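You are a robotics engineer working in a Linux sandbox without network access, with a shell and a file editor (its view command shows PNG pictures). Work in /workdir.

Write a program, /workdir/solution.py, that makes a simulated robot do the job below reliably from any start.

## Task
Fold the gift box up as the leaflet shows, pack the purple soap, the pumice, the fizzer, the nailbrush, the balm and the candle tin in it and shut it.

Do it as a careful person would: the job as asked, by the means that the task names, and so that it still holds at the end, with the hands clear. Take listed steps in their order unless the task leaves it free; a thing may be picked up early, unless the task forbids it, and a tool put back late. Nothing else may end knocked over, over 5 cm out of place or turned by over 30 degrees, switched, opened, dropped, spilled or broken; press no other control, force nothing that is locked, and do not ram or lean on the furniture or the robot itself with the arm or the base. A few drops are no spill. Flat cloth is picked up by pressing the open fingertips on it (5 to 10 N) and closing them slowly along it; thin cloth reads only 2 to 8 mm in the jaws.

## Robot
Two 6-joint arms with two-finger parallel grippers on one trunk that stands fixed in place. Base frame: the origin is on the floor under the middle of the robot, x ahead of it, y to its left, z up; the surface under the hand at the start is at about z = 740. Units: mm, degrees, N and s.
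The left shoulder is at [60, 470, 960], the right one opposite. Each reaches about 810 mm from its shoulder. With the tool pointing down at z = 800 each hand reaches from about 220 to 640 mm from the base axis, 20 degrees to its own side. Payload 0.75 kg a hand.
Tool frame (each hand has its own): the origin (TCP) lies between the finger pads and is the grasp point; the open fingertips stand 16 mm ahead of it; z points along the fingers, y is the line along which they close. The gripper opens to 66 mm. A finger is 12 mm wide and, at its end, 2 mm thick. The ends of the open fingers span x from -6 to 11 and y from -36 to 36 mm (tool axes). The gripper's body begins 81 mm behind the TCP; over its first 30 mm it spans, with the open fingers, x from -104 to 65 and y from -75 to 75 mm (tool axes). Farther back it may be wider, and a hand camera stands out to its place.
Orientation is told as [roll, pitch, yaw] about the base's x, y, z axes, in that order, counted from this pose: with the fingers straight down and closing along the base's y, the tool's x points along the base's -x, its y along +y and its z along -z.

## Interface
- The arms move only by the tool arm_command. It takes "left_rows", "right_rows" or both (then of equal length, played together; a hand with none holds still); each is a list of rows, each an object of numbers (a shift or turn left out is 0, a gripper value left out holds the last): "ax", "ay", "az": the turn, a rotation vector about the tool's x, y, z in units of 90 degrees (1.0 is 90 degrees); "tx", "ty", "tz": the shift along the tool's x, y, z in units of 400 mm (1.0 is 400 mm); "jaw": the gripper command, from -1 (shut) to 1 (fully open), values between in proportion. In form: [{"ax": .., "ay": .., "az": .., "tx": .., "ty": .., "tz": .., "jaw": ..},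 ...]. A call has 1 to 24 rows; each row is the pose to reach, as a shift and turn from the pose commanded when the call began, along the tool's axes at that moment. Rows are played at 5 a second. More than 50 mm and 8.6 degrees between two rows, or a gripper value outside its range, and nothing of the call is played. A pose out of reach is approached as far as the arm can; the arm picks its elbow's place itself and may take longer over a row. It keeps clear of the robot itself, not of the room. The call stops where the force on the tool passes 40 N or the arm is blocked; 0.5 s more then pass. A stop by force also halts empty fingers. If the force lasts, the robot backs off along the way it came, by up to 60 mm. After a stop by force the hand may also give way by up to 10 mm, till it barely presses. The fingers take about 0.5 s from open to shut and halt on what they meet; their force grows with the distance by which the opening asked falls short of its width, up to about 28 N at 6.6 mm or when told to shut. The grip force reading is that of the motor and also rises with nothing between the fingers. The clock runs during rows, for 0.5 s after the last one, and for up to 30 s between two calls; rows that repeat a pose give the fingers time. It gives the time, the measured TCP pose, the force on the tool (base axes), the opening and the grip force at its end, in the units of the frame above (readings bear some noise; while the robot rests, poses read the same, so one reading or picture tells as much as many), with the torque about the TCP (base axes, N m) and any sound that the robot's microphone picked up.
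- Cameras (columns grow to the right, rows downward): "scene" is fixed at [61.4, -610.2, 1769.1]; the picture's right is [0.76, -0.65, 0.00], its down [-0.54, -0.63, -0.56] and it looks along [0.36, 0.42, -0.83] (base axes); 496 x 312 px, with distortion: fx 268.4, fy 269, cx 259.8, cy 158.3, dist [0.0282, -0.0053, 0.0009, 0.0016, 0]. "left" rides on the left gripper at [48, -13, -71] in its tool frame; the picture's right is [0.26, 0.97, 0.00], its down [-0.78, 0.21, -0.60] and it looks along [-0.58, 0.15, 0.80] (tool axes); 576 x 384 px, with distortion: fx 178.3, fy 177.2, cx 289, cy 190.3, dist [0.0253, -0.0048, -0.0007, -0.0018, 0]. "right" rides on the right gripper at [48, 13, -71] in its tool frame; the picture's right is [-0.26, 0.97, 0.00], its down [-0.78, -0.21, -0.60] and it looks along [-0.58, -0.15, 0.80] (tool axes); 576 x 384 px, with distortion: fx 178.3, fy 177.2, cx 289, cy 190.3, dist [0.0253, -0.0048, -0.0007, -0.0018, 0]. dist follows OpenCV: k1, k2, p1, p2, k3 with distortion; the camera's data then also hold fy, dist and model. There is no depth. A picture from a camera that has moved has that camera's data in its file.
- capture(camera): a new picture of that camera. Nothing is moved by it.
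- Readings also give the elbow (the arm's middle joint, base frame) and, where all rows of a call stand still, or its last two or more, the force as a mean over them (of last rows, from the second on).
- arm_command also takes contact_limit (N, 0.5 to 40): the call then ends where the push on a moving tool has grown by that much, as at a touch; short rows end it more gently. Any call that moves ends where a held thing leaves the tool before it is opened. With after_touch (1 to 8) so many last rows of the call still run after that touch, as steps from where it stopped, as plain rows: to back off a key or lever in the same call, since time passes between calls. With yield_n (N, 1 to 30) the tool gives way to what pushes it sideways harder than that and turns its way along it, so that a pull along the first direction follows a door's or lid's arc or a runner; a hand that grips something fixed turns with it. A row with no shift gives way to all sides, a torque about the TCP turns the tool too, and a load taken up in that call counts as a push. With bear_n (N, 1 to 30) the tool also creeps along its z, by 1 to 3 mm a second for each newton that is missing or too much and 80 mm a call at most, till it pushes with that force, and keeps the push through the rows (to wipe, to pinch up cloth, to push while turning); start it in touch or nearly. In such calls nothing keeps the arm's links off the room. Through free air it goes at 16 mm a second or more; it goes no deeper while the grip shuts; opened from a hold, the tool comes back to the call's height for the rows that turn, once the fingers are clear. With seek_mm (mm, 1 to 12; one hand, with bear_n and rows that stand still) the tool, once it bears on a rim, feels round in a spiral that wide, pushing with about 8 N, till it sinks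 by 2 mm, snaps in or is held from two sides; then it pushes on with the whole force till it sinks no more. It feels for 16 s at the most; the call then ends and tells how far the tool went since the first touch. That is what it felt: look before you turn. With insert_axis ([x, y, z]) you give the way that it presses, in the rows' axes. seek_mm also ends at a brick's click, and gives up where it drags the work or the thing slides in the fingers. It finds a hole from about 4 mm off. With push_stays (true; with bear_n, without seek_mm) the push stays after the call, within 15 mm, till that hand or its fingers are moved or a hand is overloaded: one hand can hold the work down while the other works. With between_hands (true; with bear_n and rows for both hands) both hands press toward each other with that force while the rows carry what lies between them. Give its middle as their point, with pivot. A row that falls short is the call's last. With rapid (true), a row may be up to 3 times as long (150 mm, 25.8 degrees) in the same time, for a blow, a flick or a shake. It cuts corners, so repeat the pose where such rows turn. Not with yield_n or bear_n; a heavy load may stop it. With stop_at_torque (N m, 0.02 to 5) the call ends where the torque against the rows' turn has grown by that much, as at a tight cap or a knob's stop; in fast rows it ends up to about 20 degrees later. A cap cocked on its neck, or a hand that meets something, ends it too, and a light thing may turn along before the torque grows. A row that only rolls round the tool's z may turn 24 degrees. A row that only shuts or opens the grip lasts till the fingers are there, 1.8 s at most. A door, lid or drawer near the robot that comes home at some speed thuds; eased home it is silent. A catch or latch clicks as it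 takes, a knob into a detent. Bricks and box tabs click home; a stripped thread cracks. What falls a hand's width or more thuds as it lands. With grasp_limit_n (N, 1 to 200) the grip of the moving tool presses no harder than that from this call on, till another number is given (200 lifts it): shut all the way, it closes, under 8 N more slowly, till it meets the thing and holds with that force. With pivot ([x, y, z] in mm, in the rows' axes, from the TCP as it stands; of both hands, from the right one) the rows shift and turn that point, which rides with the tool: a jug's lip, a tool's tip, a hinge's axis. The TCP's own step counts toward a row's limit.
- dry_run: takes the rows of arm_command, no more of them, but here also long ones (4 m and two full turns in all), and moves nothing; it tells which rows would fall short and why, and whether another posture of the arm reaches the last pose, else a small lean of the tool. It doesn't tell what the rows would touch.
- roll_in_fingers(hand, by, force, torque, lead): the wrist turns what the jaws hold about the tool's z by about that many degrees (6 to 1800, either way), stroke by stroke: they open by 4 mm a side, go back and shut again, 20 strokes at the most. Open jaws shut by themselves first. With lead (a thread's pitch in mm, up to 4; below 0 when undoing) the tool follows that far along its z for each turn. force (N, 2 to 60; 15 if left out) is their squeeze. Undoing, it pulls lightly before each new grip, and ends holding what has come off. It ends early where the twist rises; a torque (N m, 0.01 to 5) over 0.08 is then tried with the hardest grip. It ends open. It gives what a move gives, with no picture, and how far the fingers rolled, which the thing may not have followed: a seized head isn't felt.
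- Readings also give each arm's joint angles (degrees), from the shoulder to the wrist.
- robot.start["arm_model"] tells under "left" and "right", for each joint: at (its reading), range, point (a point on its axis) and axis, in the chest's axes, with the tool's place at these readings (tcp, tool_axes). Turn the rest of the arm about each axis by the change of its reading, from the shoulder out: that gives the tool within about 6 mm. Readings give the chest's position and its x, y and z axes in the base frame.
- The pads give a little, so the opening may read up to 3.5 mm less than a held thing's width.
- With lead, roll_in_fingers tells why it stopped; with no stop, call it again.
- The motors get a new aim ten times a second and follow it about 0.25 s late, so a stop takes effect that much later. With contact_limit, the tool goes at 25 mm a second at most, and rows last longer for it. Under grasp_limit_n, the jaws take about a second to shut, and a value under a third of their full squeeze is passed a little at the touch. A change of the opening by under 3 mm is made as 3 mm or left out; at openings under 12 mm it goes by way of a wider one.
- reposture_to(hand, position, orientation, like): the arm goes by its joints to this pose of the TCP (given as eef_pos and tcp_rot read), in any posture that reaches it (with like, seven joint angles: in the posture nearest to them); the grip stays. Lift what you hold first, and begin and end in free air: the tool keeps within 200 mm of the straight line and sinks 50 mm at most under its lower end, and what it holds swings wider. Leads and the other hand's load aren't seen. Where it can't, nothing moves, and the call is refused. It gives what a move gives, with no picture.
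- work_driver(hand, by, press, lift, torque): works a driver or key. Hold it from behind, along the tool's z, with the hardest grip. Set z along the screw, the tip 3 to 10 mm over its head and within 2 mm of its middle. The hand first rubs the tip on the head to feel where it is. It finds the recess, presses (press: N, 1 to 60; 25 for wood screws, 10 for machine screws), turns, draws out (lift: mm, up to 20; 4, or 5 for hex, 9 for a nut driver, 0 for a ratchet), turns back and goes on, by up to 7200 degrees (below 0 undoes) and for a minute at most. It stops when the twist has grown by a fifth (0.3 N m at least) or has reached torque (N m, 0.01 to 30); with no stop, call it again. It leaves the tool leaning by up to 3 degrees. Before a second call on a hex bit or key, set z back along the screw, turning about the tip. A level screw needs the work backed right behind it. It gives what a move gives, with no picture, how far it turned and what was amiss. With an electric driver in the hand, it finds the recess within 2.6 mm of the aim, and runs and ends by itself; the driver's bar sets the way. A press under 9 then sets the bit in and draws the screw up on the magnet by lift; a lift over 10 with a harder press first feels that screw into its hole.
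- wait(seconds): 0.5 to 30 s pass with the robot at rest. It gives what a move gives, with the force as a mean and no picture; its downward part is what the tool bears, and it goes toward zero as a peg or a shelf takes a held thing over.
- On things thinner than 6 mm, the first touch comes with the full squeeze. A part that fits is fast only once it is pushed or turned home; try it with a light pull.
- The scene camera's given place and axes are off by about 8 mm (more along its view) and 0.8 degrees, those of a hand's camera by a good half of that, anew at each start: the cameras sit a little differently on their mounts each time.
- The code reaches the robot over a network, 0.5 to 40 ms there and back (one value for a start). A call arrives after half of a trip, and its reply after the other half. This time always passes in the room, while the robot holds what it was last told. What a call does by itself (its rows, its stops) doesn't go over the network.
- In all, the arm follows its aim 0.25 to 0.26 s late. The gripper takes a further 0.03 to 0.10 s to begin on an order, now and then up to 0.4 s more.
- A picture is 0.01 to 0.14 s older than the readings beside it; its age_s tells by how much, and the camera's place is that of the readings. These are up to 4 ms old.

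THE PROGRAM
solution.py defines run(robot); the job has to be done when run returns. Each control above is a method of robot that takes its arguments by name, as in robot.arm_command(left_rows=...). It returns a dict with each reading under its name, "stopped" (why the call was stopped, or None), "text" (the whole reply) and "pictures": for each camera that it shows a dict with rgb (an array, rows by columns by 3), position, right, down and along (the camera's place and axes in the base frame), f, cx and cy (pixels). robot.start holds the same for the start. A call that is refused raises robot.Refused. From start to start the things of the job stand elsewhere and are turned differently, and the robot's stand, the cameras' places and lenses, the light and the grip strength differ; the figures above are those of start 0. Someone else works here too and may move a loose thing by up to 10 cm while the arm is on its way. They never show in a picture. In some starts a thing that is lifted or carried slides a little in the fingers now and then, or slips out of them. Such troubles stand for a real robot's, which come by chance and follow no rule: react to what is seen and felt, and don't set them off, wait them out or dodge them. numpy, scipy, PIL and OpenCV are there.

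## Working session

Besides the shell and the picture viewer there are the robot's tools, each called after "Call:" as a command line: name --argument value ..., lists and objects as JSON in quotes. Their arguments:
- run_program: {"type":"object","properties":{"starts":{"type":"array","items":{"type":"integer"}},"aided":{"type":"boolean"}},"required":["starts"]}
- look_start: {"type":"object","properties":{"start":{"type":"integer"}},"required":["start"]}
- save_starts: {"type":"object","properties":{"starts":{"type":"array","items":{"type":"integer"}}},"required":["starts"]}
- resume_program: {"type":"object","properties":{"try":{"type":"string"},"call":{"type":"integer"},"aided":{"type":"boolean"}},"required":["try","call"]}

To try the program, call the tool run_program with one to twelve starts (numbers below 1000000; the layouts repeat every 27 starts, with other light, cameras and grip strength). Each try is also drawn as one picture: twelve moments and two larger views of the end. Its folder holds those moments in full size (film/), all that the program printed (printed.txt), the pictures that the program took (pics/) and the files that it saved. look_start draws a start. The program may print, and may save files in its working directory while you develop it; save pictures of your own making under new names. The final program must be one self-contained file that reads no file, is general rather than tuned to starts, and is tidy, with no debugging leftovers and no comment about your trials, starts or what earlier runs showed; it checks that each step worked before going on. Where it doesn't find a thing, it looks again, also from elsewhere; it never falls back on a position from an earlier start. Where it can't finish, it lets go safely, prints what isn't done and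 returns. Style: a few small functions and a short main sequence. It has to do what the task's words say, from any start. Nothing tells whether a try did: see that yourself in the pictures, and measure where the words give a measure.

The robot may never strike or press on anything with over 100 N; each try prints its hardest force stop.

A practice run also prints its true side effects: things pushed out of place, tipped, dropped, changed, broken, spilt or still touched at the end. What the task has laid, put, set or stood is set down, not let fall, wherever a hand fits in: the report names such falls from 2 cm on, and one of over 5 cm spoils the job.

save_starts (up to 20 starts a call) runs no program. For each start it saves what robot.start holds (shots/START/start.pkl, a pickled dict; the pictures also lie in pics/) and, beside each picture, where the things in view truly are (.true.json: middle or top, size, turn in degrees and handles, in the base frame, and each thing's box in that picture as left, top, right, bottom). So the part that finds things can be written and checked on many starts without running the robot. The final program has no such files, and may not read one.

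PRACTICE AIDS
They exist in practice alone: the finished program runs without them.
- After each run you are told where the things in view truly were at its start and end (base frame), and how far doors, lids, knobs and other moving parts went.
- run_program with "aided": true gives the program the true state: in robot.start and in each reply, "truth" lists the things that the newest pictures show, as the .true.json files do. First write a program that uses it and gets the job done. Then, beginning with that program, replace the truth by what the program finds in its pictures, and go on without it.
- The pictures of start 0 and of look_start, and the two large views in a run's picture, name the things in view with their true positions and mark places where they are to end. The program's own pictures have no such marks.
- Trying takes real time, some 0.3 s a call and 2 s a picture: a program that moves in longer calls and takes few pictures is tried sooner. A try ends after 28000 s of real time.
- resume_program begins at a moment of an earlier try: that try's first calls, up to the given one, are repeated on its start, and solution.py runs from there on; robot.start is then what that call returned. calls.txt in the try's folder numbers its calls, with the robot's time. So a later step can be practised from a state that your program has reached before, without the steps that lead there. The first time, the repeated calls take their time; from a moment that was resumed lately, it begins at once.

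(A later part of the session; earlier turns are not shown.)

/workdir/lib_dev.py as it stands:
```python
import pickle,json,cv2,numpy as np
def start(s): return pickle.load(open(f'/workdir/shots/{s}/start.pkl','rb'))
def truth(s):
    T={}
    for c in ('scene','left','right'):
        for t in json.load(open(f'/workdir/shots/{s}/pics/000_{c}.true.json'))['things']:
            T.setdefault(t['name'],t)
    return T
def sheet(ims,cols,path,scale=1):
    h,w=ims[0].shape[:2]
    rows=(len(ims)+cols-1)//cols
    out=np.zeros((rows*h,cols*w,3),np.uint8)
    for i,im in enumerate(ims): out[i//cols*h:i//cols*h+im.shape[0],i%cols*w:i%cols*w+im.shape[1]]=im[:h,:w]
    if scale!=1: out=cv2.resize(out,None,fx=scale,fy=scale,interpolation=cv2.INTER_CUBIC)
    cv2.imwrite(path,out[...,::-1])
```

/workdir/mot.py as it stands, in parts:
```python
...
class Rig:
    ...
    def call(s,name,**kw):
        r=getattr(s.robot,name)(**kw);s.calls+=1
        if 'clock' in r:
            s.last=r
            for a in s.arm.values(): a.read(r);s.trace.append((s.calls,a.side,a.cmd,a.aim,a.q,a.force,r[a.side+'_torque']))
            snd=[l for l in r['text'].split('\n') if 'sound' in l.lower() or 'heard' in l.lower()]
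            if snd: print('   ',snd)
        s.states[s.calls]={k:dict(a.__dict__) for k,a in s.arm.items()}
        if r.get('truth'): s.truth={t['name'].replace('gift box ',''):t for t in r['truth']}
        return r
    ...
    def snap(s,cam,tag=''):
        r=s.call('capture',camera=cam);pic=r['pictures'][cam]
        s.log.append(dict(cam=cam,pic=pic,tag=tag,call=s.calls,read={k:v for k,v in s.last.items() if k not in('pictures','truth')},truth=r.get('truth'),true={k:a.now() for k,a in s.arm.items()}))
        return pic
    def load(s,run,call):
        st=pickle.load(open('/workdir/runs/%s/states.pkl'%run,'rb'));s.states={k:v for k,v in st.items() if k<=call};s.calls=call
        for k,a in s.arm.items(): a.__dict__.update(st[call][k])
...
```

```bash
cd /workdir; grep -l -i drag runs/*/solution.py; cat runs/017_start0/solution.py | head -40; head -20 runs/017_start0/printed.txt; tail -5 runs/017_start0/calls.txt; python3 -c "
from lib_dev import *
t=truth(0)
for k in ('gift box','gift box inside','gift box left side','gift box lid flap'): print(t[k])
print(start(0)['text'][:300])"
```

```text
runs/017_start0/solution.py
import sys; sys.path.insert(0,'/workdir')
from ex import *
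def run(robot):
    g,L,R=setup0(robot);B=pose(rz(12),[390,13,740])
    RL=ori(-70,10);RR=ori(50,12)
    t0=tip(0,0,8.4);pl=[0,200];pr=[0,-120]
    g.jump('left',at(B,pl+[100],RL,t0));g.jump('right',at(B,pr+[100],RR,t0))
    dn=[0,0,-6]
    g.play({k:a.line([at(B,p+[20],Q,t0),at(B,p+[1],Q,t0),(at(B,p+[1],Q,t0),dn)]) for k,a,p,Q in (('left',L,pl,RL),('right',R,pr,RR))},jaw={'left':0,'right':0})
    S=lambda t:show(g,t,B,{'left':t0,'right':t0});S('down')
    B1=pose(rz(0),[430,-30,740])
    def drag(B1,mu):
        o={}
        for k,a,p,Q in (('left',L,pl,RL),('right',R,pr,RR)):
            T=at(B1,p+[1],Q,t0);d=tf(T,t0)-tf(a.now(),t0);d[2]=0;d/=np.linalg.norm(d);F=dn+6*mu*d
            o[k]=[(between(a.goal(),T,f),F) for f in np.linspace(0,1,8)]
        g.play({k:g.arm[k].line(v,15) for k,v in o.items()})
    drag(B1,.5);S('dragged');print([tf(inv(B1)@a.now(),t0) for a in (L,R)])
    g.play({k:a.line([a.now(),pose(p=(0,0,80))@a.now()],15) for k,a in g.arm.items()});S('up')
    B=boxpose(g)
    RL=ori(-110,27,0,150);RR=ori(90,15,-20)
    tl=tip(0,0,-1.7);tr=tip(1,66,8.4)
    g.jump('left',at(B,[-10,45,120],RL,tl));g.jump('right',at(B,[-148,-30,100],RR,tr))
    g.play({'left':L.line([at(B,[-10,45,20],RL,tl),at(B,[-10,45,1],RL,tl),(at(B,[-10,45,1],RL,tl),[0,0,-24])]),'right':R.line([at(B,[-148,-30,20],RR,tr)])},jaw={'left':0,'right':66})
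    S=lambda t:show(g,t,B,{'left':tl,'right':tr});g.snap('right');S('above')
    B=boxpose(g)
    def P(th,r,N=0,T=0,out=1.5):
        u,z=arc(-1,th,r,out);c,s=np.cos(np.radians(th)),np.sin(np.radians(th))
        return at(B,[u,-30,z],RR,tr),B[:3,:3]@[N*c+T*s,0,-N*s+T*c]
    g.play({'right':R.line([P(10,60),P(-1.5,59),P(-1.5,51),P(-1.5,51,8)],4,t=tr)});S('push')
    for a,b in ((0,10),(10,20),(20,32),(32,45)):
        g.play({'right':R.line([P(t,51,8,t*.07) for t in np.linspace(a,b,3)[1:]],4,t=tr)});S('up%d'%b)
    g.snap('right')
    g.play({'right':R.line([P(t,51,8,t*.02) for t in (35,25)]+[P(22,62)],6,t=tr)});S('off');g.snap('right')
    if g.truth['left side']['now']>8:
        g.play({'right':R.line([P(2,60),P(2,44)],6,t=tr)});S('under')
        for th in (20,40,60,80,100,120,140,160,172):
            g.play({'right':R.line([P(t,43,0,1+t*.055) for t in (th-10,th)],6,t=tr)});S('to%d'%th)
            if th in (80,172): g.snap('right');g.snap('left')
        g.call('wait',seconds=8);S('held')
3 down [390.0, 13.0] 12.0   | l [ -0.5 200.9   1.9] F[ 1. -0.  8.] L[  2.  -3. -10.] | r [  -2.8 -121.6   -0.3] F[2. 1. 8.] L[ 4.  2. -8.]
4 dragged [429.0, -26.0] 3.0   | l [  9.8 196.1   1. ] F[-9.  5. 11.] L[ 5. -3. -8.] | r [  -2.8 -129.6   -0. ] F[ 5.  7. -1.] L[ 0. -1. -6.]
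[array([ -1.5, 200.4,   1. ]), array([   3. , -125.5,   -0. ])]
5 up [429.0, -26.0] 3.0   | l [ 10.4 195.5  80.8] F[-1.  0. -4.] L[-1.  1.  1.] | r [  -2.5 -130.5   80. ] F[-1. -0. -4.] L[ 0.  0. -0.]
9 above [429.0, -26.0] 3.0   | l [-11.   45.7   0.2] F[ 4. -4. 30.] L[  1.  -1. -24.] | r [-147.8  -29.9   20.6] F[0. 2. 2.] L[-2. -3.  1.]
10 push [429.0, -26.0] 3.0   | l [-10.9  45.7  -0. ] F[ 1. -1. 34.] L[  0.  -1. -24.] | r [-112.2  -42.1    3.5] F[ 1. -0. -4.] L[ 1.  3. -3.]
11 up10 [429.0, -26.0] 3.0   | l [-10.9  45.6   0.1] F[ 2. -2. 33.] L[  1.  -1. -24.] | r [-112.8  -39.8   13.5] F[ 1.  2. -5.] L[-2. -3.  1.]
12 up20 [429.0, -26.0] 3.0   | l [-10.9  45.6   0.1] F[ 1. -2. 33.] L[  1.  -1. -24.] | r [-112.8  -41.7   20. ] F[ 0. -0. -4.] L[-0. -0. -0.]
13 up32 [429.0, -26.0] 3.0   | l [-10.9  45.6   0.1] F[ 2. -1. 32.] L[  1.  -1. -24.] | r [-108.9  -44.    27.8] F[-1. -1. -5.] L[ 2.  2. -2.]
14 up45 [429.0, -26.0] 3.0   | l [-10.9  45.6   0.1] F[ 2. -2. 32.] L[  1.  -1. -24.] | r [-102.6  -45.1   35.1] F[-0. -1. -4.] L[ 1.  1. -0.]
16 off [429.0, -26.0] 3.0   | l [-10.9  45.6   0.1] F[ 3. -2. 32.] L[  1.  -1. -24.] | r [-144.6  -29.7   24.7] F[ 3.  6. -3.] L[ 1.  1. -2.]
13 27.7 s arm_command
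14 29.0 s arm_command
15 29.0 s capture
16 31.5 s arm_command
17 31.5 s capture
{'name': 'gift box', 'centre': [390.0, 13.0, 741.0], 'size': [173.0, 183.0, 3.0], 'yaw': 12.0, 'tilt': 0, 'foot_top_z': [740.0, 743.0], 'box': [197, 138, 252, 183]}
{'name': 'gift box inside', 'top': [389.0, 14.0, 743.0], 'size': [146.0, 146.0], 'yaw': 12.0}
{'name': 'gift box left side', 'centre': [280.0, -11.0, 741.0], 'moves': 'turns', 'axis': [-0.21, 0.98, 0.0], 'pivot': [305.0, -5.0, 741.0], 'now': 0.0, 'shut_open': [90.0, 0.0], 'box': [189, 162, 227, 191]}
{'name': 'gift box lid flap', 'centre': [320.0, 342.0, 741.0], 'handles': [[317.0, 356.0, 741.0]], 'moves': 'turns', 'axis': [0.98, 0.21, 0.0], 'pivot': [324.0, 321.0, 741.0], 'now': 0.0, 'shut_open': [90.0, 0.0], 'box': [160, 115, 188, 136]}
clock: 0.0
left_eef_pos: [266.1, 112.7, 1067.1]
left_tcp_rot: [0.8, 0.4, -0.2]
left_ft_force: [-0.3, -0.2, -0.3]
left_torque: [0.02, 0.03, 0.0]
left_width: 66.0
left_finger_force: 0.0
left_joint angles: [60.0, 11.2, 0.0, 74.2, 0.0, 95.5, 59.8]
left_elbow: [117.9, 369.0, 1243.0]
right_eef_pos: [345.4
```

```bash
cd /workdir; head -8 runs/017_start0/calls.txt; mkdir -p src; cat > src/a_geometry.py <<'E'
import itertools

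import cv2
import numpy as np
from scipy.ndimage import map_coordinates
from scipy.optimize import least_squares
from scipy.spatial import cKDTree
from scipy.spatial.transform import Rotation

# ---------------------------------------------------------------- geometry

TABLE = 740.0
DOWN = np.diag([-1.0, 1.0, -1.0])
ZERO = np.zeros(3)


def rx(a):
    c, s = np.cos(np.radians(a)), np.sin(np.radians(a))
    return np.array([[1, 0, 0], [0, c, -s], [0, s, c]])


def ry(a):
    c, s = np.cos(np.radians(a)), np.sin(np.radians(a))
    return np.array([[c, 0, s], [0, 1, 0], [-s, 0, c]])


def rz(a):
    c, s = np.cos(np.radians(a)), np.sin(np.radians(a))
    return np.array([[c, -s, 0], [s, c, 0], [0, 0, 1]])


def pose(R=np.eye(3), p=ZERO):
    T = np.eye(4)
    T[:3, :3], T[:3, 3] = R, p
    return T


def on_table(x, y, yaw):
    return pose(rz(yaw), (x, y, TABLE))


def inv(T):
    return pose(T[:3, :3].T, -T[:3, :3].T @ T[:3, 3])


def tf(T, points):
    return np.asarray(points, float) @ T[:3, :3].T + T[:3, 3]


def twist(x):
    return pose(Rotation.from_rotvec(x[3:6], degrees=True).as_matrix(), x[:3])


def untwist(T):
    return np.r_[T[:3, 3], Rotation.from_matrix(T[:3, :3]).as_rotvec(degrees=True)]


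def between(A, B, f):
    return pose((A @ twist(untwist(inv(A) @ B) * f))[:3, :3], A[:3, 3] + (B[:3, 3] - A[:3, 3]) * f)


def raised(T, height):
    return pose(p=(0, 0, height)) @ T


def heading(v):
    return np.degrees(np.arctan2(v[1], v[0]))


def wrapped(angle, period=360):
    return (angle + period / 2) % period - period / 2


def unit(v):
    return v / (np.linalg.norm(v, axis=-1, keepdims=True) + 1e-9)

E
cat > src/b_arm.py <<'E'

# ---------------------------------------------------------------- the arms

SIGN = {"left": -1, "right": 1}
OTHER = {"left": "right", "right": "left"}
UPPER_ARM, FOREARM, HAND = np.array([59.55, 0, 300]), 300.0, 199.75
LOW, HIGH = np.array([-173, -102, 22, -173, -103, -173]), np.array([173, 69, 176, 173, 124, 173])
STIFFNESS = np.array([1.1, 4.2, 4.3, 1.0, 3.5, 0.6])        # N m a degree
SAG = np.array([0, 0.14, 0.11, 0.3, 0.3, 0])                # degrees a N m of weight
PLAY = np.array([0.1, 0.05, 0.2, 0.18, 0.22, 0.12])         # degrees lost to friction
PLAY_LOADED = np.array([0, 0.09, 0.06, 0, 0, 0])            # more of it for each N m
PARKED = np.array([12, -14, 108])                           # shoulder and elbow, out of the way
OPEN = 66.0


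def shoulder(side):
    return np.array([60, -470.0 * SIGN[side], 960])


def chain(side, q):
    """The tool's pose, and a point on each joint's axis with that axis."""
    s, root = SIGN[side], shoulder(side)
    R1 = rz(s * q[0])
    elbow = root + R1 @ ry(q[1]) @ UPPER_ARM
    R3 = R1 @ ry(q[1] + q[2])
    wrist = elbow + R3[:, 2] * FOREARM
    R4 = R3 @ rz(s * q[3])
    R6 = R4 @ ry(q[4]) @ rz(s * q[5])
    axes = [[0, 0, s], R1[:, 1], R1[:, 1], s * R3[:, 2], R4[:, 1], s * R6[:, 2]]
    return pose(R6, wrist + R6[:, 2] * HAND), np.array([root, root, elbow, wrist, wrist, wrist]), np.array(axes)


def fk(side, q):
    return chain(side, q)[0]


def ik(side, T):
    """Joint angles with the elbow up; an arm that is too short comes out stretched."""
    s, w = SIGN[side], T[:3, 3] - T[:3, 2] * HAND - shoulder(side)
    upper, kink = np.linalg.norm(UPPER_ARM), heading(UPPER_ARM[[2, 0]])
    d = min(np.linalg.norm(w), upper + FOREARM - 1e-6)
    rise = np.degrees(np.arccos((upper ** 2 + d ** 2 - FOREARM ** 2) / (2 * upper * d)))
    q1 = heading([w[2], np.hypot(w[0], w[1])]) - rise - kink
    q2 = 180 + kink - np.degrees(np.arccos((upper ** 2 + FOREARM ** 2 - d ** 2) / (2 * upper * FOREARM)))
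    M = (rz(heading(w)) @ ry(q1 + q2)).T @ T[:3, :3]
    q4 = np.degrees(np.arccos(np.clip(M[2, 2], -1, 1)))
    return np.array([s * heading(w), q1, q2, s * heading(M[:2, 2]), q4, s * heading([-M[2, 0], M[2, 1]])])


def gravity(side, q):
    """The torque of the arm's own weight in each joint."""
    T, points, axes = chain(side, q)
    masses = [(2, 0.8, (points[1] + 2 * points[2]) / 3), (3, 0.75, (points[2] + points[3]) / 2),
              (6, 1.0, points[3] + 95 * T[:3, 2] - 15 * T[:3, 0])]
    torque = np.zeros(6)
    for n, mass, centre in masses:
        d = centre - points[:n]
        torque[:n] += mass * 9.81e-3 * (axes[:n, 1] * d[:, 0] - axes[:n, 0] * d[:, 1])
    return torque


def fingertip(finger=0, width=0.0):
    """The end of the +y or -y finger, or the point between the two, in the tool's frame."""
    return np.array([3.4, finger * (width / 2 + 0.5), 16])


def tool_at(point, R, tip=fingertip()):
    return pose(R, np.asarray(point, float) - R @ tip)


def solid(*corners):
    grids = [np.linspace(a, b, int((b - a) / 14) + 2) for a, b in zip(corners[::2], corners[1::2])]
    return np.array(list(itertools.product(*grids)))


GRIPPER_BODY = np.concatenate([solid(-22, 22, -75, 75, -94, -74), solid(-33, 33, -75, 75, -99, -94),
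                               solid(-113, -38, -23, 23, -128, -100), solid(22, 64, -25, 25, -92, -66),
                               solid(-32, 32, -30, 30, -225, -130)[::2]])
FINGER = np.concatenate([solid(-2, 8, 0, 2, 14, 16), solid(-14, 18, 3, 13, -12, -11), solid(-26, 27, 6, 25, -60, -38)])


def hand_points(width):
    finger = FINGER + [0, width / 2, 0]
    return np.concatenate([GRIPPER_BODY, finger, finger * [1, -1, 1]])


class Trouble(Exception):
    """A step could not be carried through."""


class Arm:
    """One soft arm: what it reads, what it was told, and how that differs from where it is."""

    def __init__(self, side):
        self.side = side
        self.offset = np.zeros(6)
        self.flex = np.array([0, 0, 0.3, -0.3, -0.2, 0])
        self.way = np.zeros(6)
        self.jaw = OPEN

    def rebase(self):
        """Take the measured pose as the commanded one, as the robot does at a stop."""
        self.told, self.aim, self.bias = self.measured, self.q, np.zeros(6)

    def true_pose(self, q):
        return fk(self.side, q + self.offset + self.flex * gravity(self.side, q))

    def now(self):
        return self.true_pose(self.q)

    def goal(self):
        return self.true_pose(self.aim)

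    def joints_for(self, T):
        q = ik(self.side, T)
        return q - self.offset - self.flex * gravity(self.side, q)

    def solve(self, T):
        q = self.joints_for(T)
        if (q < LOW).any() or (q > HIGH).any():
            raise Trouble("out of the %s arm's reach" % self.side)
        return q

    def compliance(self, q, tip):
        """How far each joint gives for a force that the tip exerts."""
        T, points, axes = chain(self.side, q)
        return np.cross(axes, (tf(T, tip) - points) / 1e3) / STIFFNESS[:, None]

    def line(self, stations, step=12, tip=fingertip()):
        """Rows (joint angles and their lead) along straight lines through poses or (pose, force) pairs."""
        A, lead, rows = self.goal(), self.bias, []
        for station in stations:
            B, force = station if isinstance(station, tuple) else (station, ZERO)
            new_lead = self.compliance(self.solve(B), tip) @ force
            d = untwist(inv(A) @ B)
            n = int(max(np.linalg.norm(d[:3]) / step, np.linalg.norm(d[3:]) / 4, abs(new_lead - lead).max() / 1.2)) + 1
            rows += [np.r_[self.solve(between(A, B, k / n)), lead + (new_lead - lead) * k / n] for k in range(1, n + 1)]
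            A, lead = B, new_lead
        return rows

    def swing(self, postures):
        """Rows that lead by the joints through these postures."""
        rows = []
        for a, b in zip([self.aim] + postures, postures):
            qs = np.linspace(a, b, 40)
            poses = [fk(self.side, q) for q in qs]
            steps = np.array([untwist(inv(A) @ B) for A, B in zip(poses, poses[1:])])
            pace = np.maximum(np.linalg.norm(steps[:, :3], axis=1) / 42, np.linalg.norm(steps[:, 3:], axis=1) / 7.4)
            time = np.r_[0, np.cumsum(pace + 1e-9)]
            for t in np.linspace(0, time[-1], int(time[-1] + 0.99) + 1)[1:]:
                rows.append(np.r_[a + (b - a) * np.interp(t, time, np.linspace(0, 1, 40)), np.zeros(6)])
        return rows

    def command(self):
        weight = gravity(self.side, self.aim)
        return fk(self.side, self.aim + self.bias - SAG * weight + self.way * (PLAY + PLAY_LOADED * abs(weight)))

    def commands(self, rows):
        """The poses to order so that the arm, sagging and sticking as it does, follows the rows."""
        poses = []
        for row in rows:
            change = np.where(abs(row[:6] - self.aim) > 0.01, row[:6] - self.aim, row[6:] - self.bias)
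            way = np.where(abs(change) > 0.01, np.sign(change), self.way)
            turned_round, self.way = (way != self.way)[1:3].any(), way
            if turned_round:
                poses.append(self.command())
            self.aim, self.bias = row[:6], row[6:]
            poses.append(self.command())
        return poses or [self.told]


class Rig:
    """The two arms and the cameras; with `mirrored` the whole room is seen with left and right swapped."""

    def __init__(self, robot, mirrored=False):
        self.robot = robot
        self.mirror = np.diag([1.0, -1.0 if mirrored else 1.0, 1.0, 1.0])
        self.name = dict(OTHER if mirrored else zip(SIGN, SIGN), scene="scene")
        self.arms = {side: Arm(side) for side in SIGN}
        self.read(robot.start)
        for arm in self.arms.values():
            arm.rebase()

    def read(self, reply):
        for side, arm in self.arms.items():
            name = self.name[side]
            R = Rotation.from_euler("xyz", reply[name + "_tcp_rot"], degrees=True).as_matrix() @ DOWN
            arm.measured = self.mirror @ pose(R, reply[name + "_eef_pos"]) @ self.mirror
            q = np.delete(reply[name + "_joint angles"], 2)
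            arm.q = q + np.clip(ik(side, arm.measured) - q, -0.2, 0.2)
            arm.width, arm.squeeze = reply[name + "_width"], reply[name + "_finger_force"]
        self.reply = reply

    def move(self, jaw=None, limit=None, **paths):
        """Play the rows of one arm or of both together."""
        orders = {side: self.arms[side].commands(rows) for side, rows in paths.items()}
        for side, width in (jaw or {}).items():
            self.arms[side].jaw = width
        count = max(map(len, orders.values()))
        for first in range(0, count, 24):
            call = {"grasp_limit_n": limit} if limit else {}
            for side, poses in orders.items():
                arm = self.arms[side]
                part = [poses[min(k, len(poses) - 1)] for k in range(first, min(first + 24, count))]
                steps = [untwist(self.mirror @ inv(arm.told) @ T @ self.mirror) / np.repeat([400, 90], 3) for T in part]
                call[self.name[side] + "_rows"] = [
                    dict(zip(("tx", "ty", "tz", "ax", "ay", "az"), step.tolist()), jaw=arm.jaw / 33 - 1) for step in steps]
                arm.told = part[-1]
            self.read(self.robot.arm_command(**call))
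            if self.reply["stopped"] or "short" in self.reply["text"]:
                for side in paths:
                    self.arms[side].rebase()
                raise Trouble(self.reply["stopped"] or "a move fell short")

    def follow(self, side, stations, step=12, tip=fingertip(), jaw=None, limit=None):
        self.move(jaw=None if jaw is None else {side: jaw}, limit=limit,
                  **{side: self.arms[side].line(stations, step, tip)})

    def wait(self, seconds):
        self.read(self.robot.wait(seconds=seconds))

    def rise(self, *sides, height=120, jaw=None):
        """Lift the fingertips straight up to that height over the table."""
        paths = {}
        for side in sides or SIGN:
            arm = self.arms[side]
            T = arm.goal()
            lift = TABLE + height - tf(T, fingertip())[2]
            lifts = [h for h in np.linspace(0, lift, 6) if (arm.joints_for(raised(T, h)) > LOW + 1).all()
                     and (arm.joints_for(raised(T, h)) < HIGH - 1).all()]
            if lift > 5 and lifts:
                paths[side] = arm.line([raised(T, min(10, max(lifts))), raised(T, max(lifts))], 30)
        if paths:
            self.move(jaw=jaw, **paths)

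    def travel(self, jaw=None, **goals):
        """Bring hands to poses in free air by way of their own sides; a hand with no goal is parked."""
        self.rise()
        postures = {side: self.arms[side].solve(T) for side, T in goals.items()}
        out, back = {}, {}
        for side, arm in self.arms.items():
            wrist = postures.get(side, arm.aim)[3:]
            out[side] = arm.swing([np.r_[PARKED, arm.aim[3:]], np.r_[PARKED, wrist]])
        if any(out.values()):
            self.move(jaw=jaw, **out)
            jaw = None
        if postures:
            self.move(jaw=jaw, **{side: self.arms[side].swing([q]) for side, q in postures.items()})


# ---------------------------------------------------------------- choosing postures


def natural_turns(side, point, tilts=(0, 10, 20, 28)):
    """Ways to point the fingers at a spot from above, each with what it costs."""
    az = heading(np.asarray(point) - shoulder(side))
    return [(rz(az + swing) @ ry(-tilt) @ DOWN @ rz(roll), 0.2 * tilt) for tilt in tilts
            for swing in ((-30, 0, 30, 60 * SIGN[side]) if tilt else (0,)) for roll in range(-165, 180, 30)]


def straddling(az, lean=0, tilt=0, flip=1):
    """Fingers down and closing along that heading; the hand leans that way, and the `flip` finger is behind."""
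    return rz(az + 90) @ rx(lean) @ ry(-tilt) @ DOWN @ rz(0 if flip > 0 else 180)


def slack(arm, T, floor):
    """About how many mm are left to the joints' ends, the robot's own body and things on the table."""
    q, body = arm.joints_for(T), tf(T, GRIPPER_BODY)
    stretch = np.linalg.norm(T[:3, 3] - T[:3, 2] * HAND - shoulder(arm.side))
    return min(603 - stretch, 3 * (HIGH - q).min(), 3 * (q - LOW)[[3, 5]].min(), 2 * (q[4] - 10),
               np.maximum(body[:, 0] - 178, body[:, 2] - 835).min(), body[:, 2].min() - TABLE - floor)


def choose(rig, **options):
    """For each hand, of its options (poses, cost, jaw width, floor, result), the result with most room."""
    ranked = {}
    for side, choices in options.items():
        rated = [(min(30, *(slack(rig.arms[side], T, floor) for T in poses)), cost, poses, width, result)
                 for poses, cost, width, floor, result in choices]
        rated = sorted((r for r in rated if r[0] > 0), key=lambda r: r[1] - r[0])[:60]
        if not rated:
            raise Trouble("no posture for the %s hand" % side)
        ranked[side] = [(room, cost, np.concatenate([tf(T, hand_points(width)) for T in poses]), result)
                        for room, cost, poses, width, result in rated]
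    if len(ranked) == 1:
        return ranked[side][0][3]
    first, second = ranked
    best = (-np.inf,)
    for start in ranked[first][:12:3]:
        picks = {first: start}
        for side in (second, first, second):
            room, cost, points, _ = picks[OTHER[side]]
            tree = cKDTree(points)
            gaps = [tree.query(r[2], distance_upper_bound=42)[0].min() - 12 for r in ranked[side]]
            scores = [min(gap, room, r[0]) + 0.3 * (min(gap, 30) + room + r[0]) - cost - r[1]
                      for gap, r in zip(gaps, ranked[side])]
            picks[side] = ranked[side][int(np.argmax(scores))]
        best = max(best, (max(scores), gaps[int(np.argmax(scores))], picks), key=lambda b: b[0])
    if best[1] < 0:
        raise Trouble("the hands would meet")
    note("gap %.0f room %.0f %.0f" % (best[1], best[2][first][0], best[2][second][0]))
    return best[2][first][3], best[2][second][3]

E
cat > src/c_box.py <<'E'

# ---------------------------------------------------------------- the box

# Box frame: x across the blank, y toward the lid, z up; the origin is under the middle of the floor.
# A panel has a parent, the middle of its crease, the heading away from that crease, and its outline when flat.
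CARD = 3.0


def both_halves(half):
    return half + [(-x, y) for x, y in half[::-1]]


PANELS = {
    "floor": (None, (0, 0), 0, both_halves([(86.5, -91.5), (86.5, 91.5)])),
    "front": ("floor", (0, -91.5), -90, both_halves([(89, -142.5), (86.5, -91.5)])),
    "rim": ("front", (0, -142.5), -90, both_halves([(84.6, -149.4), (84.6, -142.5)])),
    "inner": ("rim", (0, -149.4), -90, both_halves(
        [(31, -199.3), (32, -202.3), (65, -202.3), (66, -199.3), (83, -199.3), (84.6, -149.4)])),
    "back": ("floor", (0, 91.5), 90, both_halves([(86.5, 91.5), (88, 142.5)])),
    "lid": ("back", (0, 142.5), 90, both_halves([(82, 142.5), (82, 315.6)])),
    "flap": ("lid", (0, 315.6), 90, both_halves([(77, 315.6), (66, 358)])),
}
for mark, s in (("+", 1), ("-", -1)):
    WING = [(82, 148.5), (100, 155.5), (110, 167), (118, 180), (124.5, 195), (124.5, 293), (82, 310)]
    EAR = [(90, 88.3), (135.7, 88.3), (135.7, 128), (127, 146.3), (90, 146.3)]
    PANELS["side" + mark] = ("floor", (86.5 * s, 0), 90 - 90 * s,
                             [(x * s, y) for x, y in [(86.5, -88.3), (137.7, -88.3), (137.7, 88.3), (86.5, 88.3)]])
    PANELS["wing" + mark] = ("lid", (82 * s, 245), 90 - 90 * s, [(x * s, y) for x, y in WING])
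    PANELS["back ear" + mark] = ("side" + mark, (113 * s, 88.3), 90, [(x * s, y) for x, y in EAR])
    PANELS["front ear" + mark] = ("side" + mark, (113 * s, -88.3), -90, [(x * s, -y) for x, y in EAR])


def flat_crease(name):
    """A frame on the crease of the flat blank, with x away from the crease."""
    return pose(rz(PANELS[name][2]), (*PANELS[name][1], CARD / 2))


def panel_width(name):
    return tf(inv(flat_crease(name)), [(x, y, 0) for x, y in PANELS[name][3]])[:, 0].max()


class Box:
    """Where the box lies and how far each crease is bent."""

    def __init__(self, place):
        self.place = place
        self.angle = dict.fromkeys(PANELS, 0.0)

    def panel(self, name):
        """Carries a point of the flat blank to where it is now."""
        if name == "floor":
            return self.place
        return self.crease(name) @ pose(ry(-self.angle[name])) @ inv(flat_crease(name))

    def crease(self, name):
        return self.panel(PANELS[name][0]) @ flat_crease(name)

    def point(self, x, y, z):
        return tf(self.place, (x, y, z))

    def yaw(self):
        return heading(self.place[:3, 0])

E
cat > dev.py <<'E'
"""dev harness: loads src/*.py into one namespace, logs, gives truth"""
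import glob,pickle,sys,time,copy,traceback
import numpy as np
np.set_printoptions(precision=1,suppress=True,linewidth=190)
def note(*a): print('    .',*a)
for f in sorted(glob.glob('/workdir/src/*.py')): exec(compile(open(f).read(),f,'exec'))
NAMES={'front wall':'front','wall top':'rim','inner wall':'inner','back wall':'back','lid':'lid','lid flap':'flap'}
for a,m in (('left','-'),('right','+')):
    NAMES.update({a+' side':'side'+m,a+' lid wing':'wing'+m,a+' back ear':'back ear'+m,a+' front ear':'front ear'+m})
class Spy:
    """wraps robot: counts calls, keeps truth, states and pictures"""
    def __init__(s,robot):
        s._r=robot;s.start=robot.start;s.Refused=getattr(robot,'Refused',Exception);s.n=0;s.states={};s.log=[];s.things={};s.ang={};s.fresh=set();s.keep={};s.clock=0;s.take(robot.start)
    def take(s,r):
        if 'clock' in r: s.clock=r['clock']
        if r.get('truth'):
            s.fresh=set()
            for t in r['truth']:
                n=t['name'].replace('gift box ','');s.things[n]=t
                if n in NAMES: s.ang[NAMES[n]]=t['now'];s.fresh.add(NAMES[n])
        for l in r.get('text','').split('\n'):
            if 'sound' in l.lower() or 'heard' in l.lower() or 'click' in l.lower(): print('    !',s.n,l)
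    def __getattr__(s,name):
        def call(**kw):
            s.states[s.n]=pickle.dumps({k:({a:dict(x.__dict__) for a,x in v.arms.items()} if k=='rig' else v) for k,v in s.keep.items()})
            r=getattr(s._r,name)(**kw);s.n+=1;s.take(r)
            if name=='capture':
                rig=s.keep['rig'];c=kw['camera']
                s.log.append(dict(cam=c,pic=r['pictures'][c],call=s.n,tag='',read={k:v for k,v in rig.reply.items() if k not in('pictures','truth')},truth=r.get('truth'),ang=dict(s.ang),fresh=set(s.fresh),things=dict(s.things),state=s.states[s.n-1]))
            return r
        return call
    def mark(s,tag):
        s.states[tag]=(s.n,pickle.dumps({k:({a:dict(x.__dict__) for a,x in v.arms.items()} if k=='rig' else v) for k,v in s.keep.items()}),dict(s.ang))
        print('== MARK',tag,'call',s.n,'t=%.0f'%s.clock)
    def resume(s,run,tag):
        st=pickle.load(open('/workdir/runs/%s/states.pkl'%run,'rb'));s.n,b,ang=st[tag];s.ang={**ang,**s.ang};d=pickle.loads(b)
        s.states={k:v for k,v in st.items() if isinstance(k,str) and v[0]<=s.n}
        for a,x in d.pop('rig').items(): s.keep['rig'].arms[a].__dict__.update(x)
        for k,v in d.items():
            if k in s.keep and hasattr(v,'__dict__'): s.keep[k].__dict__.update(v.__dict__)
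            else: s.keep[k]=v
    def save(s):
        pickle.dump({k:v for k,v in s.states.items() if isinstance(k,str)},open('states.pkl','wb'));pickle.dump(s.log,open('log.pkl','wb'))
def calib0(rig):
    L,R=rig.arms['left'],rig.arms['right']
    L.offset=np.array([.2,.2,-.6,-.6,-.1,-2]);L.flex=np.array([0,0,.2,-.3,-.2,0]);R.offset=np.array([-1.5,-.1,-.9,4.2,-.4,-1.8]);R.flex=np.array([0,0,.5,-.3,.1,0])
def true_box(rig,box):
    s=rig.robot
    if 'gift box' in s.things: b=s.things['gift box'];box.place=on_table(*b['centre'][:2],b['yaw'])
    box.angle.update(s.ang)
def load(arm,tip): return np.linalg.lstsq(arm.compliance(arm.q,tip),arm.aim+arm.bias-arm.q,rcond=None)[0]
def tell(rig,tag,side=None,tip=None,frame=None):
    s=rig.robot;b=s.things.get('gift box',{})
    o='%d %s %s %s%s '%(s.n,tag,b.get('centre',[0,0])[:2],b.get('yaw'),' tilt%s'%b['tilt'] if b.get('tilt') else '')+' '.join('%s=%.0f'%(k.replace('front ear','fe').replace('back ear','be').replace('side','s'),v) for k,v in s.ang.items() if abs(v)>.6 and k in s.fresh)
    if side:
        a=rig.arms[side];F=frame if frame is not None else np.eye(4)
        o+=' | p%s e%s L%s F%.0f w%.1f'%(tf(inv(F)@a.now(),tip).round(0),F[:3,:3].T@(tf(a.now(),tip)-tf(a.goal(),tip)),F[:3,:3].T@load(a,tip),np.linalg.norm(rig.reply[rig.name[side]+'_ft_force']),a.width)
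    print(o)
E
```

```text
1 1.8 s reposture_to
2 4.1 s reposture_to
3 7.0 s arm_command
4 9.5 s arm_command
5 11.8 s arm_command
6 14.8 s reposture_to
7 15.9 s reposture_to
8 20.0 s arm_command
```

```bash
cd /workdir; cat > src/e_fold.py <<'E'

# ---------------------------------------------------------------- folding

HOLDING = np.array([0, 0, -18.0])


def on_arc(crease, along, radius, angle, behind=CARD / 2):
    """A point just behind a panel that stands at this angle."""
    return tf(crease @ pose(ry(-angle)), (radius, along, -behind))


def arc_push(crease, angle, across, inward=0):
    return crease[:3, :3] @ ry(-angle) @ [-inward, 0, across]


def along_crease(box, name, spot):
    """How far along its crease a spot of the flat blank lies."""
    return tf(inv(flat_crease(name)), (*spot, 0))[1]


def slide(rig, box, target):
    """Drag the flat blank with one fingertip of each hand."""
    spots = {"left": (0, 190, 1), "right": (0, -70, 1)}
    places = [between(box.place, target, f) for f in np.linspace(0, 1, 9)]
    turns = dict(zip(spots, choose(rig, **{side: [
        ([tool_at(tf(P, spot), R) for P in places[::4]], cost, 0, 30, R)
        for R, cost in natural_turns(side, tf(places[4], spot))] for side, spot in spots.items()})))
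    poses = {side: [tool_at(tf(P, spots[side]), turns[side]) for P in places] for side in spots}
    press = np.array([0, 0, -6.0])
    rig.travel(jaw={"left": 0, "right": 0}, **{side: raised(poses[side][0], 120) for side in spots})
    rig.move(**{side: rig.arms[side].line([raised(T[0], 15), T[0], (T[0], press)], 20) for side, T in poses.items()})
    paths = {}
    for side, T in poses.items():
        pulls = unit(np.diff([tf(pose_, fingertip()) for pose_ in T], axis=0)) * 3
        paths[side] = [rig.arms[side].line([(a, press + pull), (b, press + pull)], 1e3)[-1] for a, b, pull in zip(T, T[1:], pulls)]
    count = int(max(np.linalg.norm(T[0][:3, 3] - T[-1][:3, 3]) for T in poses.values()) / 100) + 1
    for side, rows in paths.items():
        first = np.r_[rig.arms[side].aim, rows[0][6:]]
        paths[side] = [first] + [a + (b - a) * k / count for a, b in zip([first] + rows, rows) for k in range(1, count + 1)]
    rig.move(**paths)
    rig.move(**{side: arm.line([arm.now(), raised(arm.now(), 15)]) for side, arm in rig.arms.items()})


def lever(rig, box, side, name, spot):
    """Prise a flat panel off the table: pinch it between its crease and its edge, and lean over."""
    width = panel_width(name) - (3 if name == "inner" else 0)
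    opening, along = min(OPEN, width + 18), along_crease(box, name, spot)

    def grip(lean, tilt, flip):
        crease = box.crease(name)
        R = straddling(heading(-crease[:3, 0]), lean, tilt, flip)
        return tool_at(tf(crease, (2, along, 0)), R, fingertip(-flip, width - 3))

    tilt, flip = choose(rig, **{side: [([grip(lean, *way) for lean in (-3, 20, 43)], 0.5 * abs(way[0]), OPEN, 8, way)
                                       for way in itertools.product((-20, -10, 0, 10, 20), (1, -1))]})
    tip, press = fingertip(-flip, width - 3), np.array([0, 0, -14.0])
    rig.travel(jaw={side: opening}, **{side: raised(grip(-3, tilt, flip), 120)})
    rig.follow(side, [raised(grip(-3, tilt, flip), 45)], 30)
    look(rig, box, side)
    flat = grip(-3, tilt, flip)
    rig.follow(side, [raised(flat, 8), flat, (flat, press)], 10, tip)
    tell(rig, "down %s %s" % (tilt, flip), side, tip, box.crease(name))
    rig.follow(side, [(flat, press)], tip=tip, jaw=0, limit=18)
    tell(rig, "shut", side, tip, box.crease(name))
    rig.follow(side, [(grip(lean, tilt, flip), press) for lean in (10, 20, 30, 43)], 12, tip)
    rig.wait(1.5)
    tell(rig, "leant", side, tip, box.crease(name))
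    rig.follow(side, [raised(grip(43, tilt, flip), 14), raised(grip(35, tilt, flip), 50)], 14, tip, jaw=OPEN)
    tell(rig, "let go")


def take_places(rig, box, side, options, spot, jaw, floor):
    """One hand comes to press the blank down at the spot, the other over the start of its work."""
    holder = OTHER[side]
    holds = [([tool_at(box.point(*spot, CARD), R)], cost, 0, floor, R) for R, cost in natural_turns(holder, box.point(*spot, 0))]
    (start, way), R = choose(rig, **{side: options, holder: holds})
    hold = tool_at(box.point(*spot, 1), R)
    lift = TABLE + 120 - min(tf(T, fingertip())[2] for T in (start, hold))
    rig.travel(jaw={side: jaw, holder: 0}, **{side: raised(start, lift), holder: raised(hold, lift)})
    rig.move(**{side: rig.arms[side].line([raised(start, 45)], 25), holder: rig.arms[holder].line([raised(hold, 45)], 25)})
    rig.follow(holder, [raised(hold, 10), hold, (hold, HOLDING)], 14)
    look(rig, box, side)
    return way


def scoop(rig, box, side, name, spot, hold, route, floor=50):
    """Get a finger under a prised-up panel and carry it along the route: (point, force) in its crease's frame."""
    along = along_crease(box, name, spot)

    def stations(tilt, flip, skew):
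        crease = box.crease(name)
        R = straddling(heading(-crease[:3, 0]) + skew, -18, tilt, flip)
        return [(tool_at(tf(crease, point + [0, along, 0]), R, fingertip(flip, OPEN)), crease[:3, :3] @ force)
                for point, force in route]

    options = []
    for way in itertools.product((-20, -10, 0, 10, 20), (1, -1), (-12, 0, 12)):
        poses = [T for T, _ in stations(*way)]
        options.append(([poses[0], poses[len(poses) // 2], poses[-1]], 0.3 * abs(way[0]) + 0.4 * abs(way[2]), OPEN, 28, (poses[0], way)))
    way = take_places(rig, box, side, options, hold, OPEN, floor)
    path, tip = stations(*way), fingertip(way[1], OPEN)
    print(way)
    rig.follow(side, path[:2], 12, tip)
    for k in range(2, len(path), 3):
        rig.follow(side, path[k:k + 3], 8, tip)
        tell(rig, "arc", side, tip, box.crease(name))
    rig.wait(3)
    rig.follow(side, [(T, F * f) for (T, F), f in zip(path[:-5:-1], (0.8, 0.5, 0.2, 0))], 10, tip)
    rig.follow(OTHER[side], [rig.arms[OTHER[side]].goal()])
    rig.rise()
    look(rig, box, side)
    tell(rig, "done")


def turn_over(width, radius, end, torque=0.2):
    """The route of a fingertip that starts outside a panel and folds it that far."""
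    I = np.eye(4)
    route = [(np.array([width + 11, 0, 3.0]), ZERO), (np.array([radius + 3, 0, 3.0]), arc_push(I, 10, 1, 2))]
    for angle in np.linspace(15, end, 12):
        route.append((on_arc(I, 0, radius, angle), arc_push(I, angle, torque / radius * 1e3, 2 * (angle < 70))))
    return route


def fold_ears(rig, box, side, name, hold, end=148):
    tip = fingertip() - [0, 0, 15]

    def stations(R):
        crease = box.crease(name)
        top = 22 * np.sign(crease[2, 1])
        angles = np.linspace(box.angle[name] - 25, end, 12)
        return [(tool_at(on_arc(crease, top, 36, a, 12), R, tip), arc_push(crease, a, 1.5 * (a > box.angle[name]))) for a in angles]

    options = []
    for R, cost in natural_turns(side, box.crease(name)[:3, 3]):
        poses = [T for T, _ in stations(R)]
        options.append(([poses[0], poses[4], poses[8], poses[-1]], cost, 0, 60, (poses[0], R)))
    path = stations(take_places(rig, box, side, options, hold, 0, 60))
    for k in range(0, 12, 4):
        rig.follow(side, path[k:k + 4], 10, tip)
        tell(rig, "ear", side, tip, box.crease(name))
    rig.wait(3)
    rig.follow(side, [T for T, _ in path[:-6:-1]], 12, tip)
    rig.follow(OTHER[side], [rig.arms[OTHER[side]].goal()])
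    rig.rise()
    look(rig, box, side)
    tell(rig, "done")

E
cat > solution.py <<'E'
exec(open('/workdir/dev.py').read())
def look(rig,box,side):
    rig.robot.capture(camera=side);true_box(rig,box)
def run(robot):
    s=Spy(robot);rig=Rig(s);box=Box(np.eye(4));s.keep.update(rig=rig,box=box);calib0(rig);true_box(rig,box)
    try:
        for k in range(2):
            slide(rig,box,on_table(390,-25,-25));rig.rise();look(rig,box,'right');tell(rig,'slid')
            if abs(box.yaw()+25)<4 and np.hypot(*(box.place[:2,3]-[390,-25]))<12: break
        s.mark('placed')
        lever(rig,box,'left','side-',(0,30));lever(rig,box,'right','side+',(0,-30));lever(rig,box,'right','inner',(0,0))
        s.mark('levered')
        scoop(rig,box,'right','side+',(0,-50),(0,60),turn_over(51,42,140))
        s.mark('far')
    except Exception: traceback.print_exc(file=sys.stdout)
    s.save()
E
cat > fake.py <<'E'
"""offline run of solution.py on a robot that goes where it is told"""
import os,sys;os.makedirs('/tmp/fk',exist_ok=True);os.chdir('/tmp/fk');sys.path.insert(0,'/workdir')
from lib_dev import start,truth
src=open('/workdir/solution.py').read();exec(src)
class Fake:
    class Refused(Exception): pass
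    def __init__(s,n):
        s.start=dict(start(n));s.start['truth']=list(truth(n).values());s.T={k:pose(Rotation.from_euler('xyz',s.start[k+'_tcp_rot'],degrees=True).as_matrix()@DOWN,s.start[k+'_eef_pos']) for k in SIGN};s.w={k:66 for k in SIGN};s.t=0;s.n=0
    def rep(s):
        r=dict(clock=s.t,stopped=None,text='',pictures=s.start['pictures'])
        for k,T in s.T.items(): r.update({k+'_eef_pos':T[:3,3],k+'_tcp_rot':Rotation.from_matrix(T[:3,:3]@DOWN).as_euler('xyz',degrees=True),k+'_joint angles':np.insert(ik(k,T),2,0),k+'_width':s.w[k],k+'_finger_force':0,k+'_ft_force':ZERO})
        return r
    def arm_command(s,**kw):
        s.n+=1;T0=dict(s.T);n=max(len(kw.get(k+'_rows',[])) for k in SIGN);s.t+=n*.2+.5
        for i in range(n):
            for k in SIGN:
                if k+'_rows' not in kw: continue
                r=kw[k+'_rows'][i];T=T0[k]@twist(np.array([r[a] for a in('tx','ty','tz','ax','ay','az')])*np.repeat([400,90],3));d=untwist(inv(s.T[k])@T)
                if np.linalg.norm(d[:3])>50 or np.linalg.norm(d[3:])>8.6: print('LONG ROW',s.n,i,k,d)
                s.T[k]=T;s.w[k]=(r['jaw']+1)*33
                P=tf(T,hand_points(s.w[k]))
                if np.maximum(P[:,0]-178,P[:,2]-835).min()<0: print('ROBOT',s.n,i,k)
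                if np.minimum(P[:,0]-670,250-abs(P[:,1])).max()>0: print('LEAFLET',s.n,i,k)
            g=cKDTree(tf(s.T['left'],hand_points(s.w['left']))).query(tf(s.T['right'],hand_points(s.w['right'])))[0].min()
            if g<18: print('GAP',s.n,i,round(g))
        return s.rep()
    def wait(s,seconds): s.t+=seconds;s.n+=1;return s.rep()
    def capture(s,camera): s.n+=1;return s.rep()
_slide=slide
def slide(rig,box,target):
    _slide(rig,box,target);b=rig.robot.things['gift box'];b['centre']=list(target[:3,3]);b['yaw']=heading(target[:3,0])
def tell(*a,**k): pass
t0=time.time();f=Fake(int(sys.argv[1]) if len(sys.argv)>1 else 0);run(f);print('robot time',f.t,'cpu',time.time()-t0)
E
python3 fake.py
```

```text
    . gap inf room 30 30
== MARK placed call 7 t=17
== MARK levered call 37 t=73
    . gap inf room 30 30
(-20, 1, 0)
== MARK far call 53 t=102
robot time 101.80000000000004 cpu 0.9338276386260986
```

Call:
run_program --starts '[0]' --aided true

```text
start 0: the program ran to its end; ended at 0 s after 0 calls; force stops 0; side effects: none; picture: runs/024_start0/film.png
truly, at the start (base frame, mm): gift box middle [390.0, 13.0, 741.0], turned 12.0 degrees; purple soap middle [550.0, 255.0, 750.0], turned 81.0 degrees; gift box inside top [389.0, 14.0, 743.0], turned 12.0 degrees; pumice middle [572.0, 496.0, 750.0], turned 145.0 degrees; fizzer middle [681.0, -171.0, 749.0], turned 29.0 degrees; nailbrush middle [674.0, -369.0, 751.0], turned 100.0 degrees; balm middle [423.0, 543.0, 749.0], turned 128.0 degrees; candle tin middle [529.0, -372.0, 749.0], turned -107.0 degrees; gift box left back ear middle [256.0, 104.0, 741.0], turned to 0.0 degrees (shut 90.0, open 0.0); gift box back wall middle [365.0, 127.0, 741.0], turned to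 -0.0 degrees (shut 90.0, open 0.0); gift box left lid wing middle [242.0, 219.0, 741.0], turned to 0.0 degrees (shut 90.0, open 0.0); gift box left side middle [280.0, -11.0, 741.0], turned to 0.0 degrees (shut 90.0, open 0.0); gift box lid middle [342.0, 237.0, 741.0], turned to 0.0 degrees (shut 90.0, open 0.0); gift box right back ear middle [475.0, 150.0, 741.0], turned to 0.0 degrees (shut 90.0, open 0.0); gift box right lid wing middle [441.0, 261.0, 741.0], turned to 0.0 degrees (shut 90.0, open 0.0); gift box lid flap middle [320.0, 342.0, 741.0], turned to 0.0 degrees (shut 90.0, open 0.0)
truly, at the end (base frame, mm): gift box middle [390.0, 13.0, 741.0], turned 12.0 degrees; purple soap middle [550.0, 255.0, 750.0], turned 81.0 degrees; gift box inside top [389.0, 14.0, 743.0], turned 12.0 degrees; pumice middle [572.0, 496.0, 750.0], turned 145.0 degrees; fizzer middle [681.0, -171.0, 749.0], turned 29.0 degrees; nailbrush middle [674.0, -369.0, 751.0], turned 100.0 degrees; balm middle [423.0, 543.0, 749.0], turned 128.0 degrees; candle tin middle [529.0, -372.0, 749.0], turned -107.0 degrees; gift box left back ear middle [256.0, 104.0, 741.0], turned to 0.0 degrees (shut 90.0, open 0.0); gift box back wall middle [365.0, 127.0, 741.0], turned to -0.0 degrees (shut 90.0, open 0.0); gift box left lid wing middle [242.0, 219.0, 741.0], turned to 0.0 degrees (shut 90.0, open 0.0); gift box left side middle [280.0, -11.0, 741.0], turned to 0.0 degrees (shut 90.0, open 0.0); gift box lid middle [342.0, 237.0, 741.0], turned to 0.0 degrees (shut 90.0, open 0.0); gift box right back ear middle [475.0, 150.0, 741.0], turned to 0.0 degrees (shut 90.0, open 0.0); gift box right lid wing middle [441.0, 261.0, 741.0], turned to 0.0 degrees (shut 90.0, open 0.0);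 gift box lid flap middle [320.0, 342.0, 741.0], turned to 0.0 degrees (shut 90.0, open 0.0)
truly, parts that move: gift box left back ear turns from 90 (shut) to 0 (open) degrees: 0 at the start, 0 to 0 on the way, 0 at the end; gift box back wall turns from 90 (shut) to 0 (open) degrees: -0 at the start, -0 to -0 on the way, -0 at the end; gift box left lid wing turns from 90 (shut) to 0 (open) degrees: 0 at the start, 0 to 0 on the way, 0 at the end; gift box left side turns from 90 (shut) to 0 (open) degrees: 0 at the start, 0 to 0 on the way, 0 at the end; gift box lid turns from 90 (shut) to 0 (open) degrees: 0 at the start, 0 to 0 on the way, 0 at the end; gift box right back ear turns from 90 (shut) to 0 (open) degrees: 0 at the start, 0 to 0 on the way, 0 at the end; gift box right lid wing turns from 90 (shut) to 0 (open) degrees: 0 at the start, 0 to 0 on the way, 0 at the end; gift box lid flap turns from 90 (shut) to 0 (open) degrees: 0 at the start, 0 to 0 on the way, 0 at the end
    . gap inf room 30 30
Traceback (most recent call last):
  File "solution.py", line 8, in run
    slide(rig,box,on_table(390,-25,-25));rig.rise();look(rig,box,'right');tell(rig,'slid')
    ~~~~~^^^^^^^^^^^^^^^^^^^^^^^^^^^^^^^
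  File "/workdir/src/e_fold.py", line 30, in slide
    rig.travel(jaw={"left": 0, "right": 0}, **{side: raised(poses[side][0], 120) for side in spots})
    ~~~~~~~~~~^^^^^^^^^^^^^^^^^^^^^^^^^^^^^^^^^^^^^^^^^^^^^^^^^^^^^^^^^^^^^^^^^^^^^^^^^^^^^^^^^^^^^^
  File "/workdir/src/b_arm.py", line 245, in travel
    self.move(jaw=jaw, **out)
    ~~~~~~~~~^^^^^^^^^^^^^^^^
  File "/workdir/src/b_arm.py", line 209, in move
    self.read(self.robot.arm_command(**call))
              ~~~~~~~~~~~~~~~~~~~~~~^^^^^^^^
  File "<string>", line 25, in call
_pickle.PicklingError: Can't pickle <class '<run_path>.Box'>: import of module '<run_path>' failed
```

```bash
cd /workdir; python3 - <<'E'
s=open('dev.py').read()
old="pickle.dumps({k:({a:dict(x.__dict__) for a,x in v.arms.items()} if k=='rig' else v) for k,v in s.keep.items()})"
s=s.replace(old,"s.dump()")
s=s.replace("    def mark(s,tag):","    def dump(s): return pickle.dumps({k:({a:dict(x.__dict__) for a,x in v.arms.items()} if k=='rig' else getattr(v,'__dict__',v)) for k,v in s.keep.items()})\n    def mark(s,tag):")
s=s.replace("if k in s.keep and hasattr(v,'__dict__'): s.keep[k].__dict__.update(v.__dict__)","if hasattr(s.keep.get(k),'__dict__'): s.keep[k].__dict__.update(v)")
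open('dev.py','w').write(s)
E
python3 fake.py | tail -1
```

```text
robot time 101.80000000000004 cpu 0.9538567066192627
```

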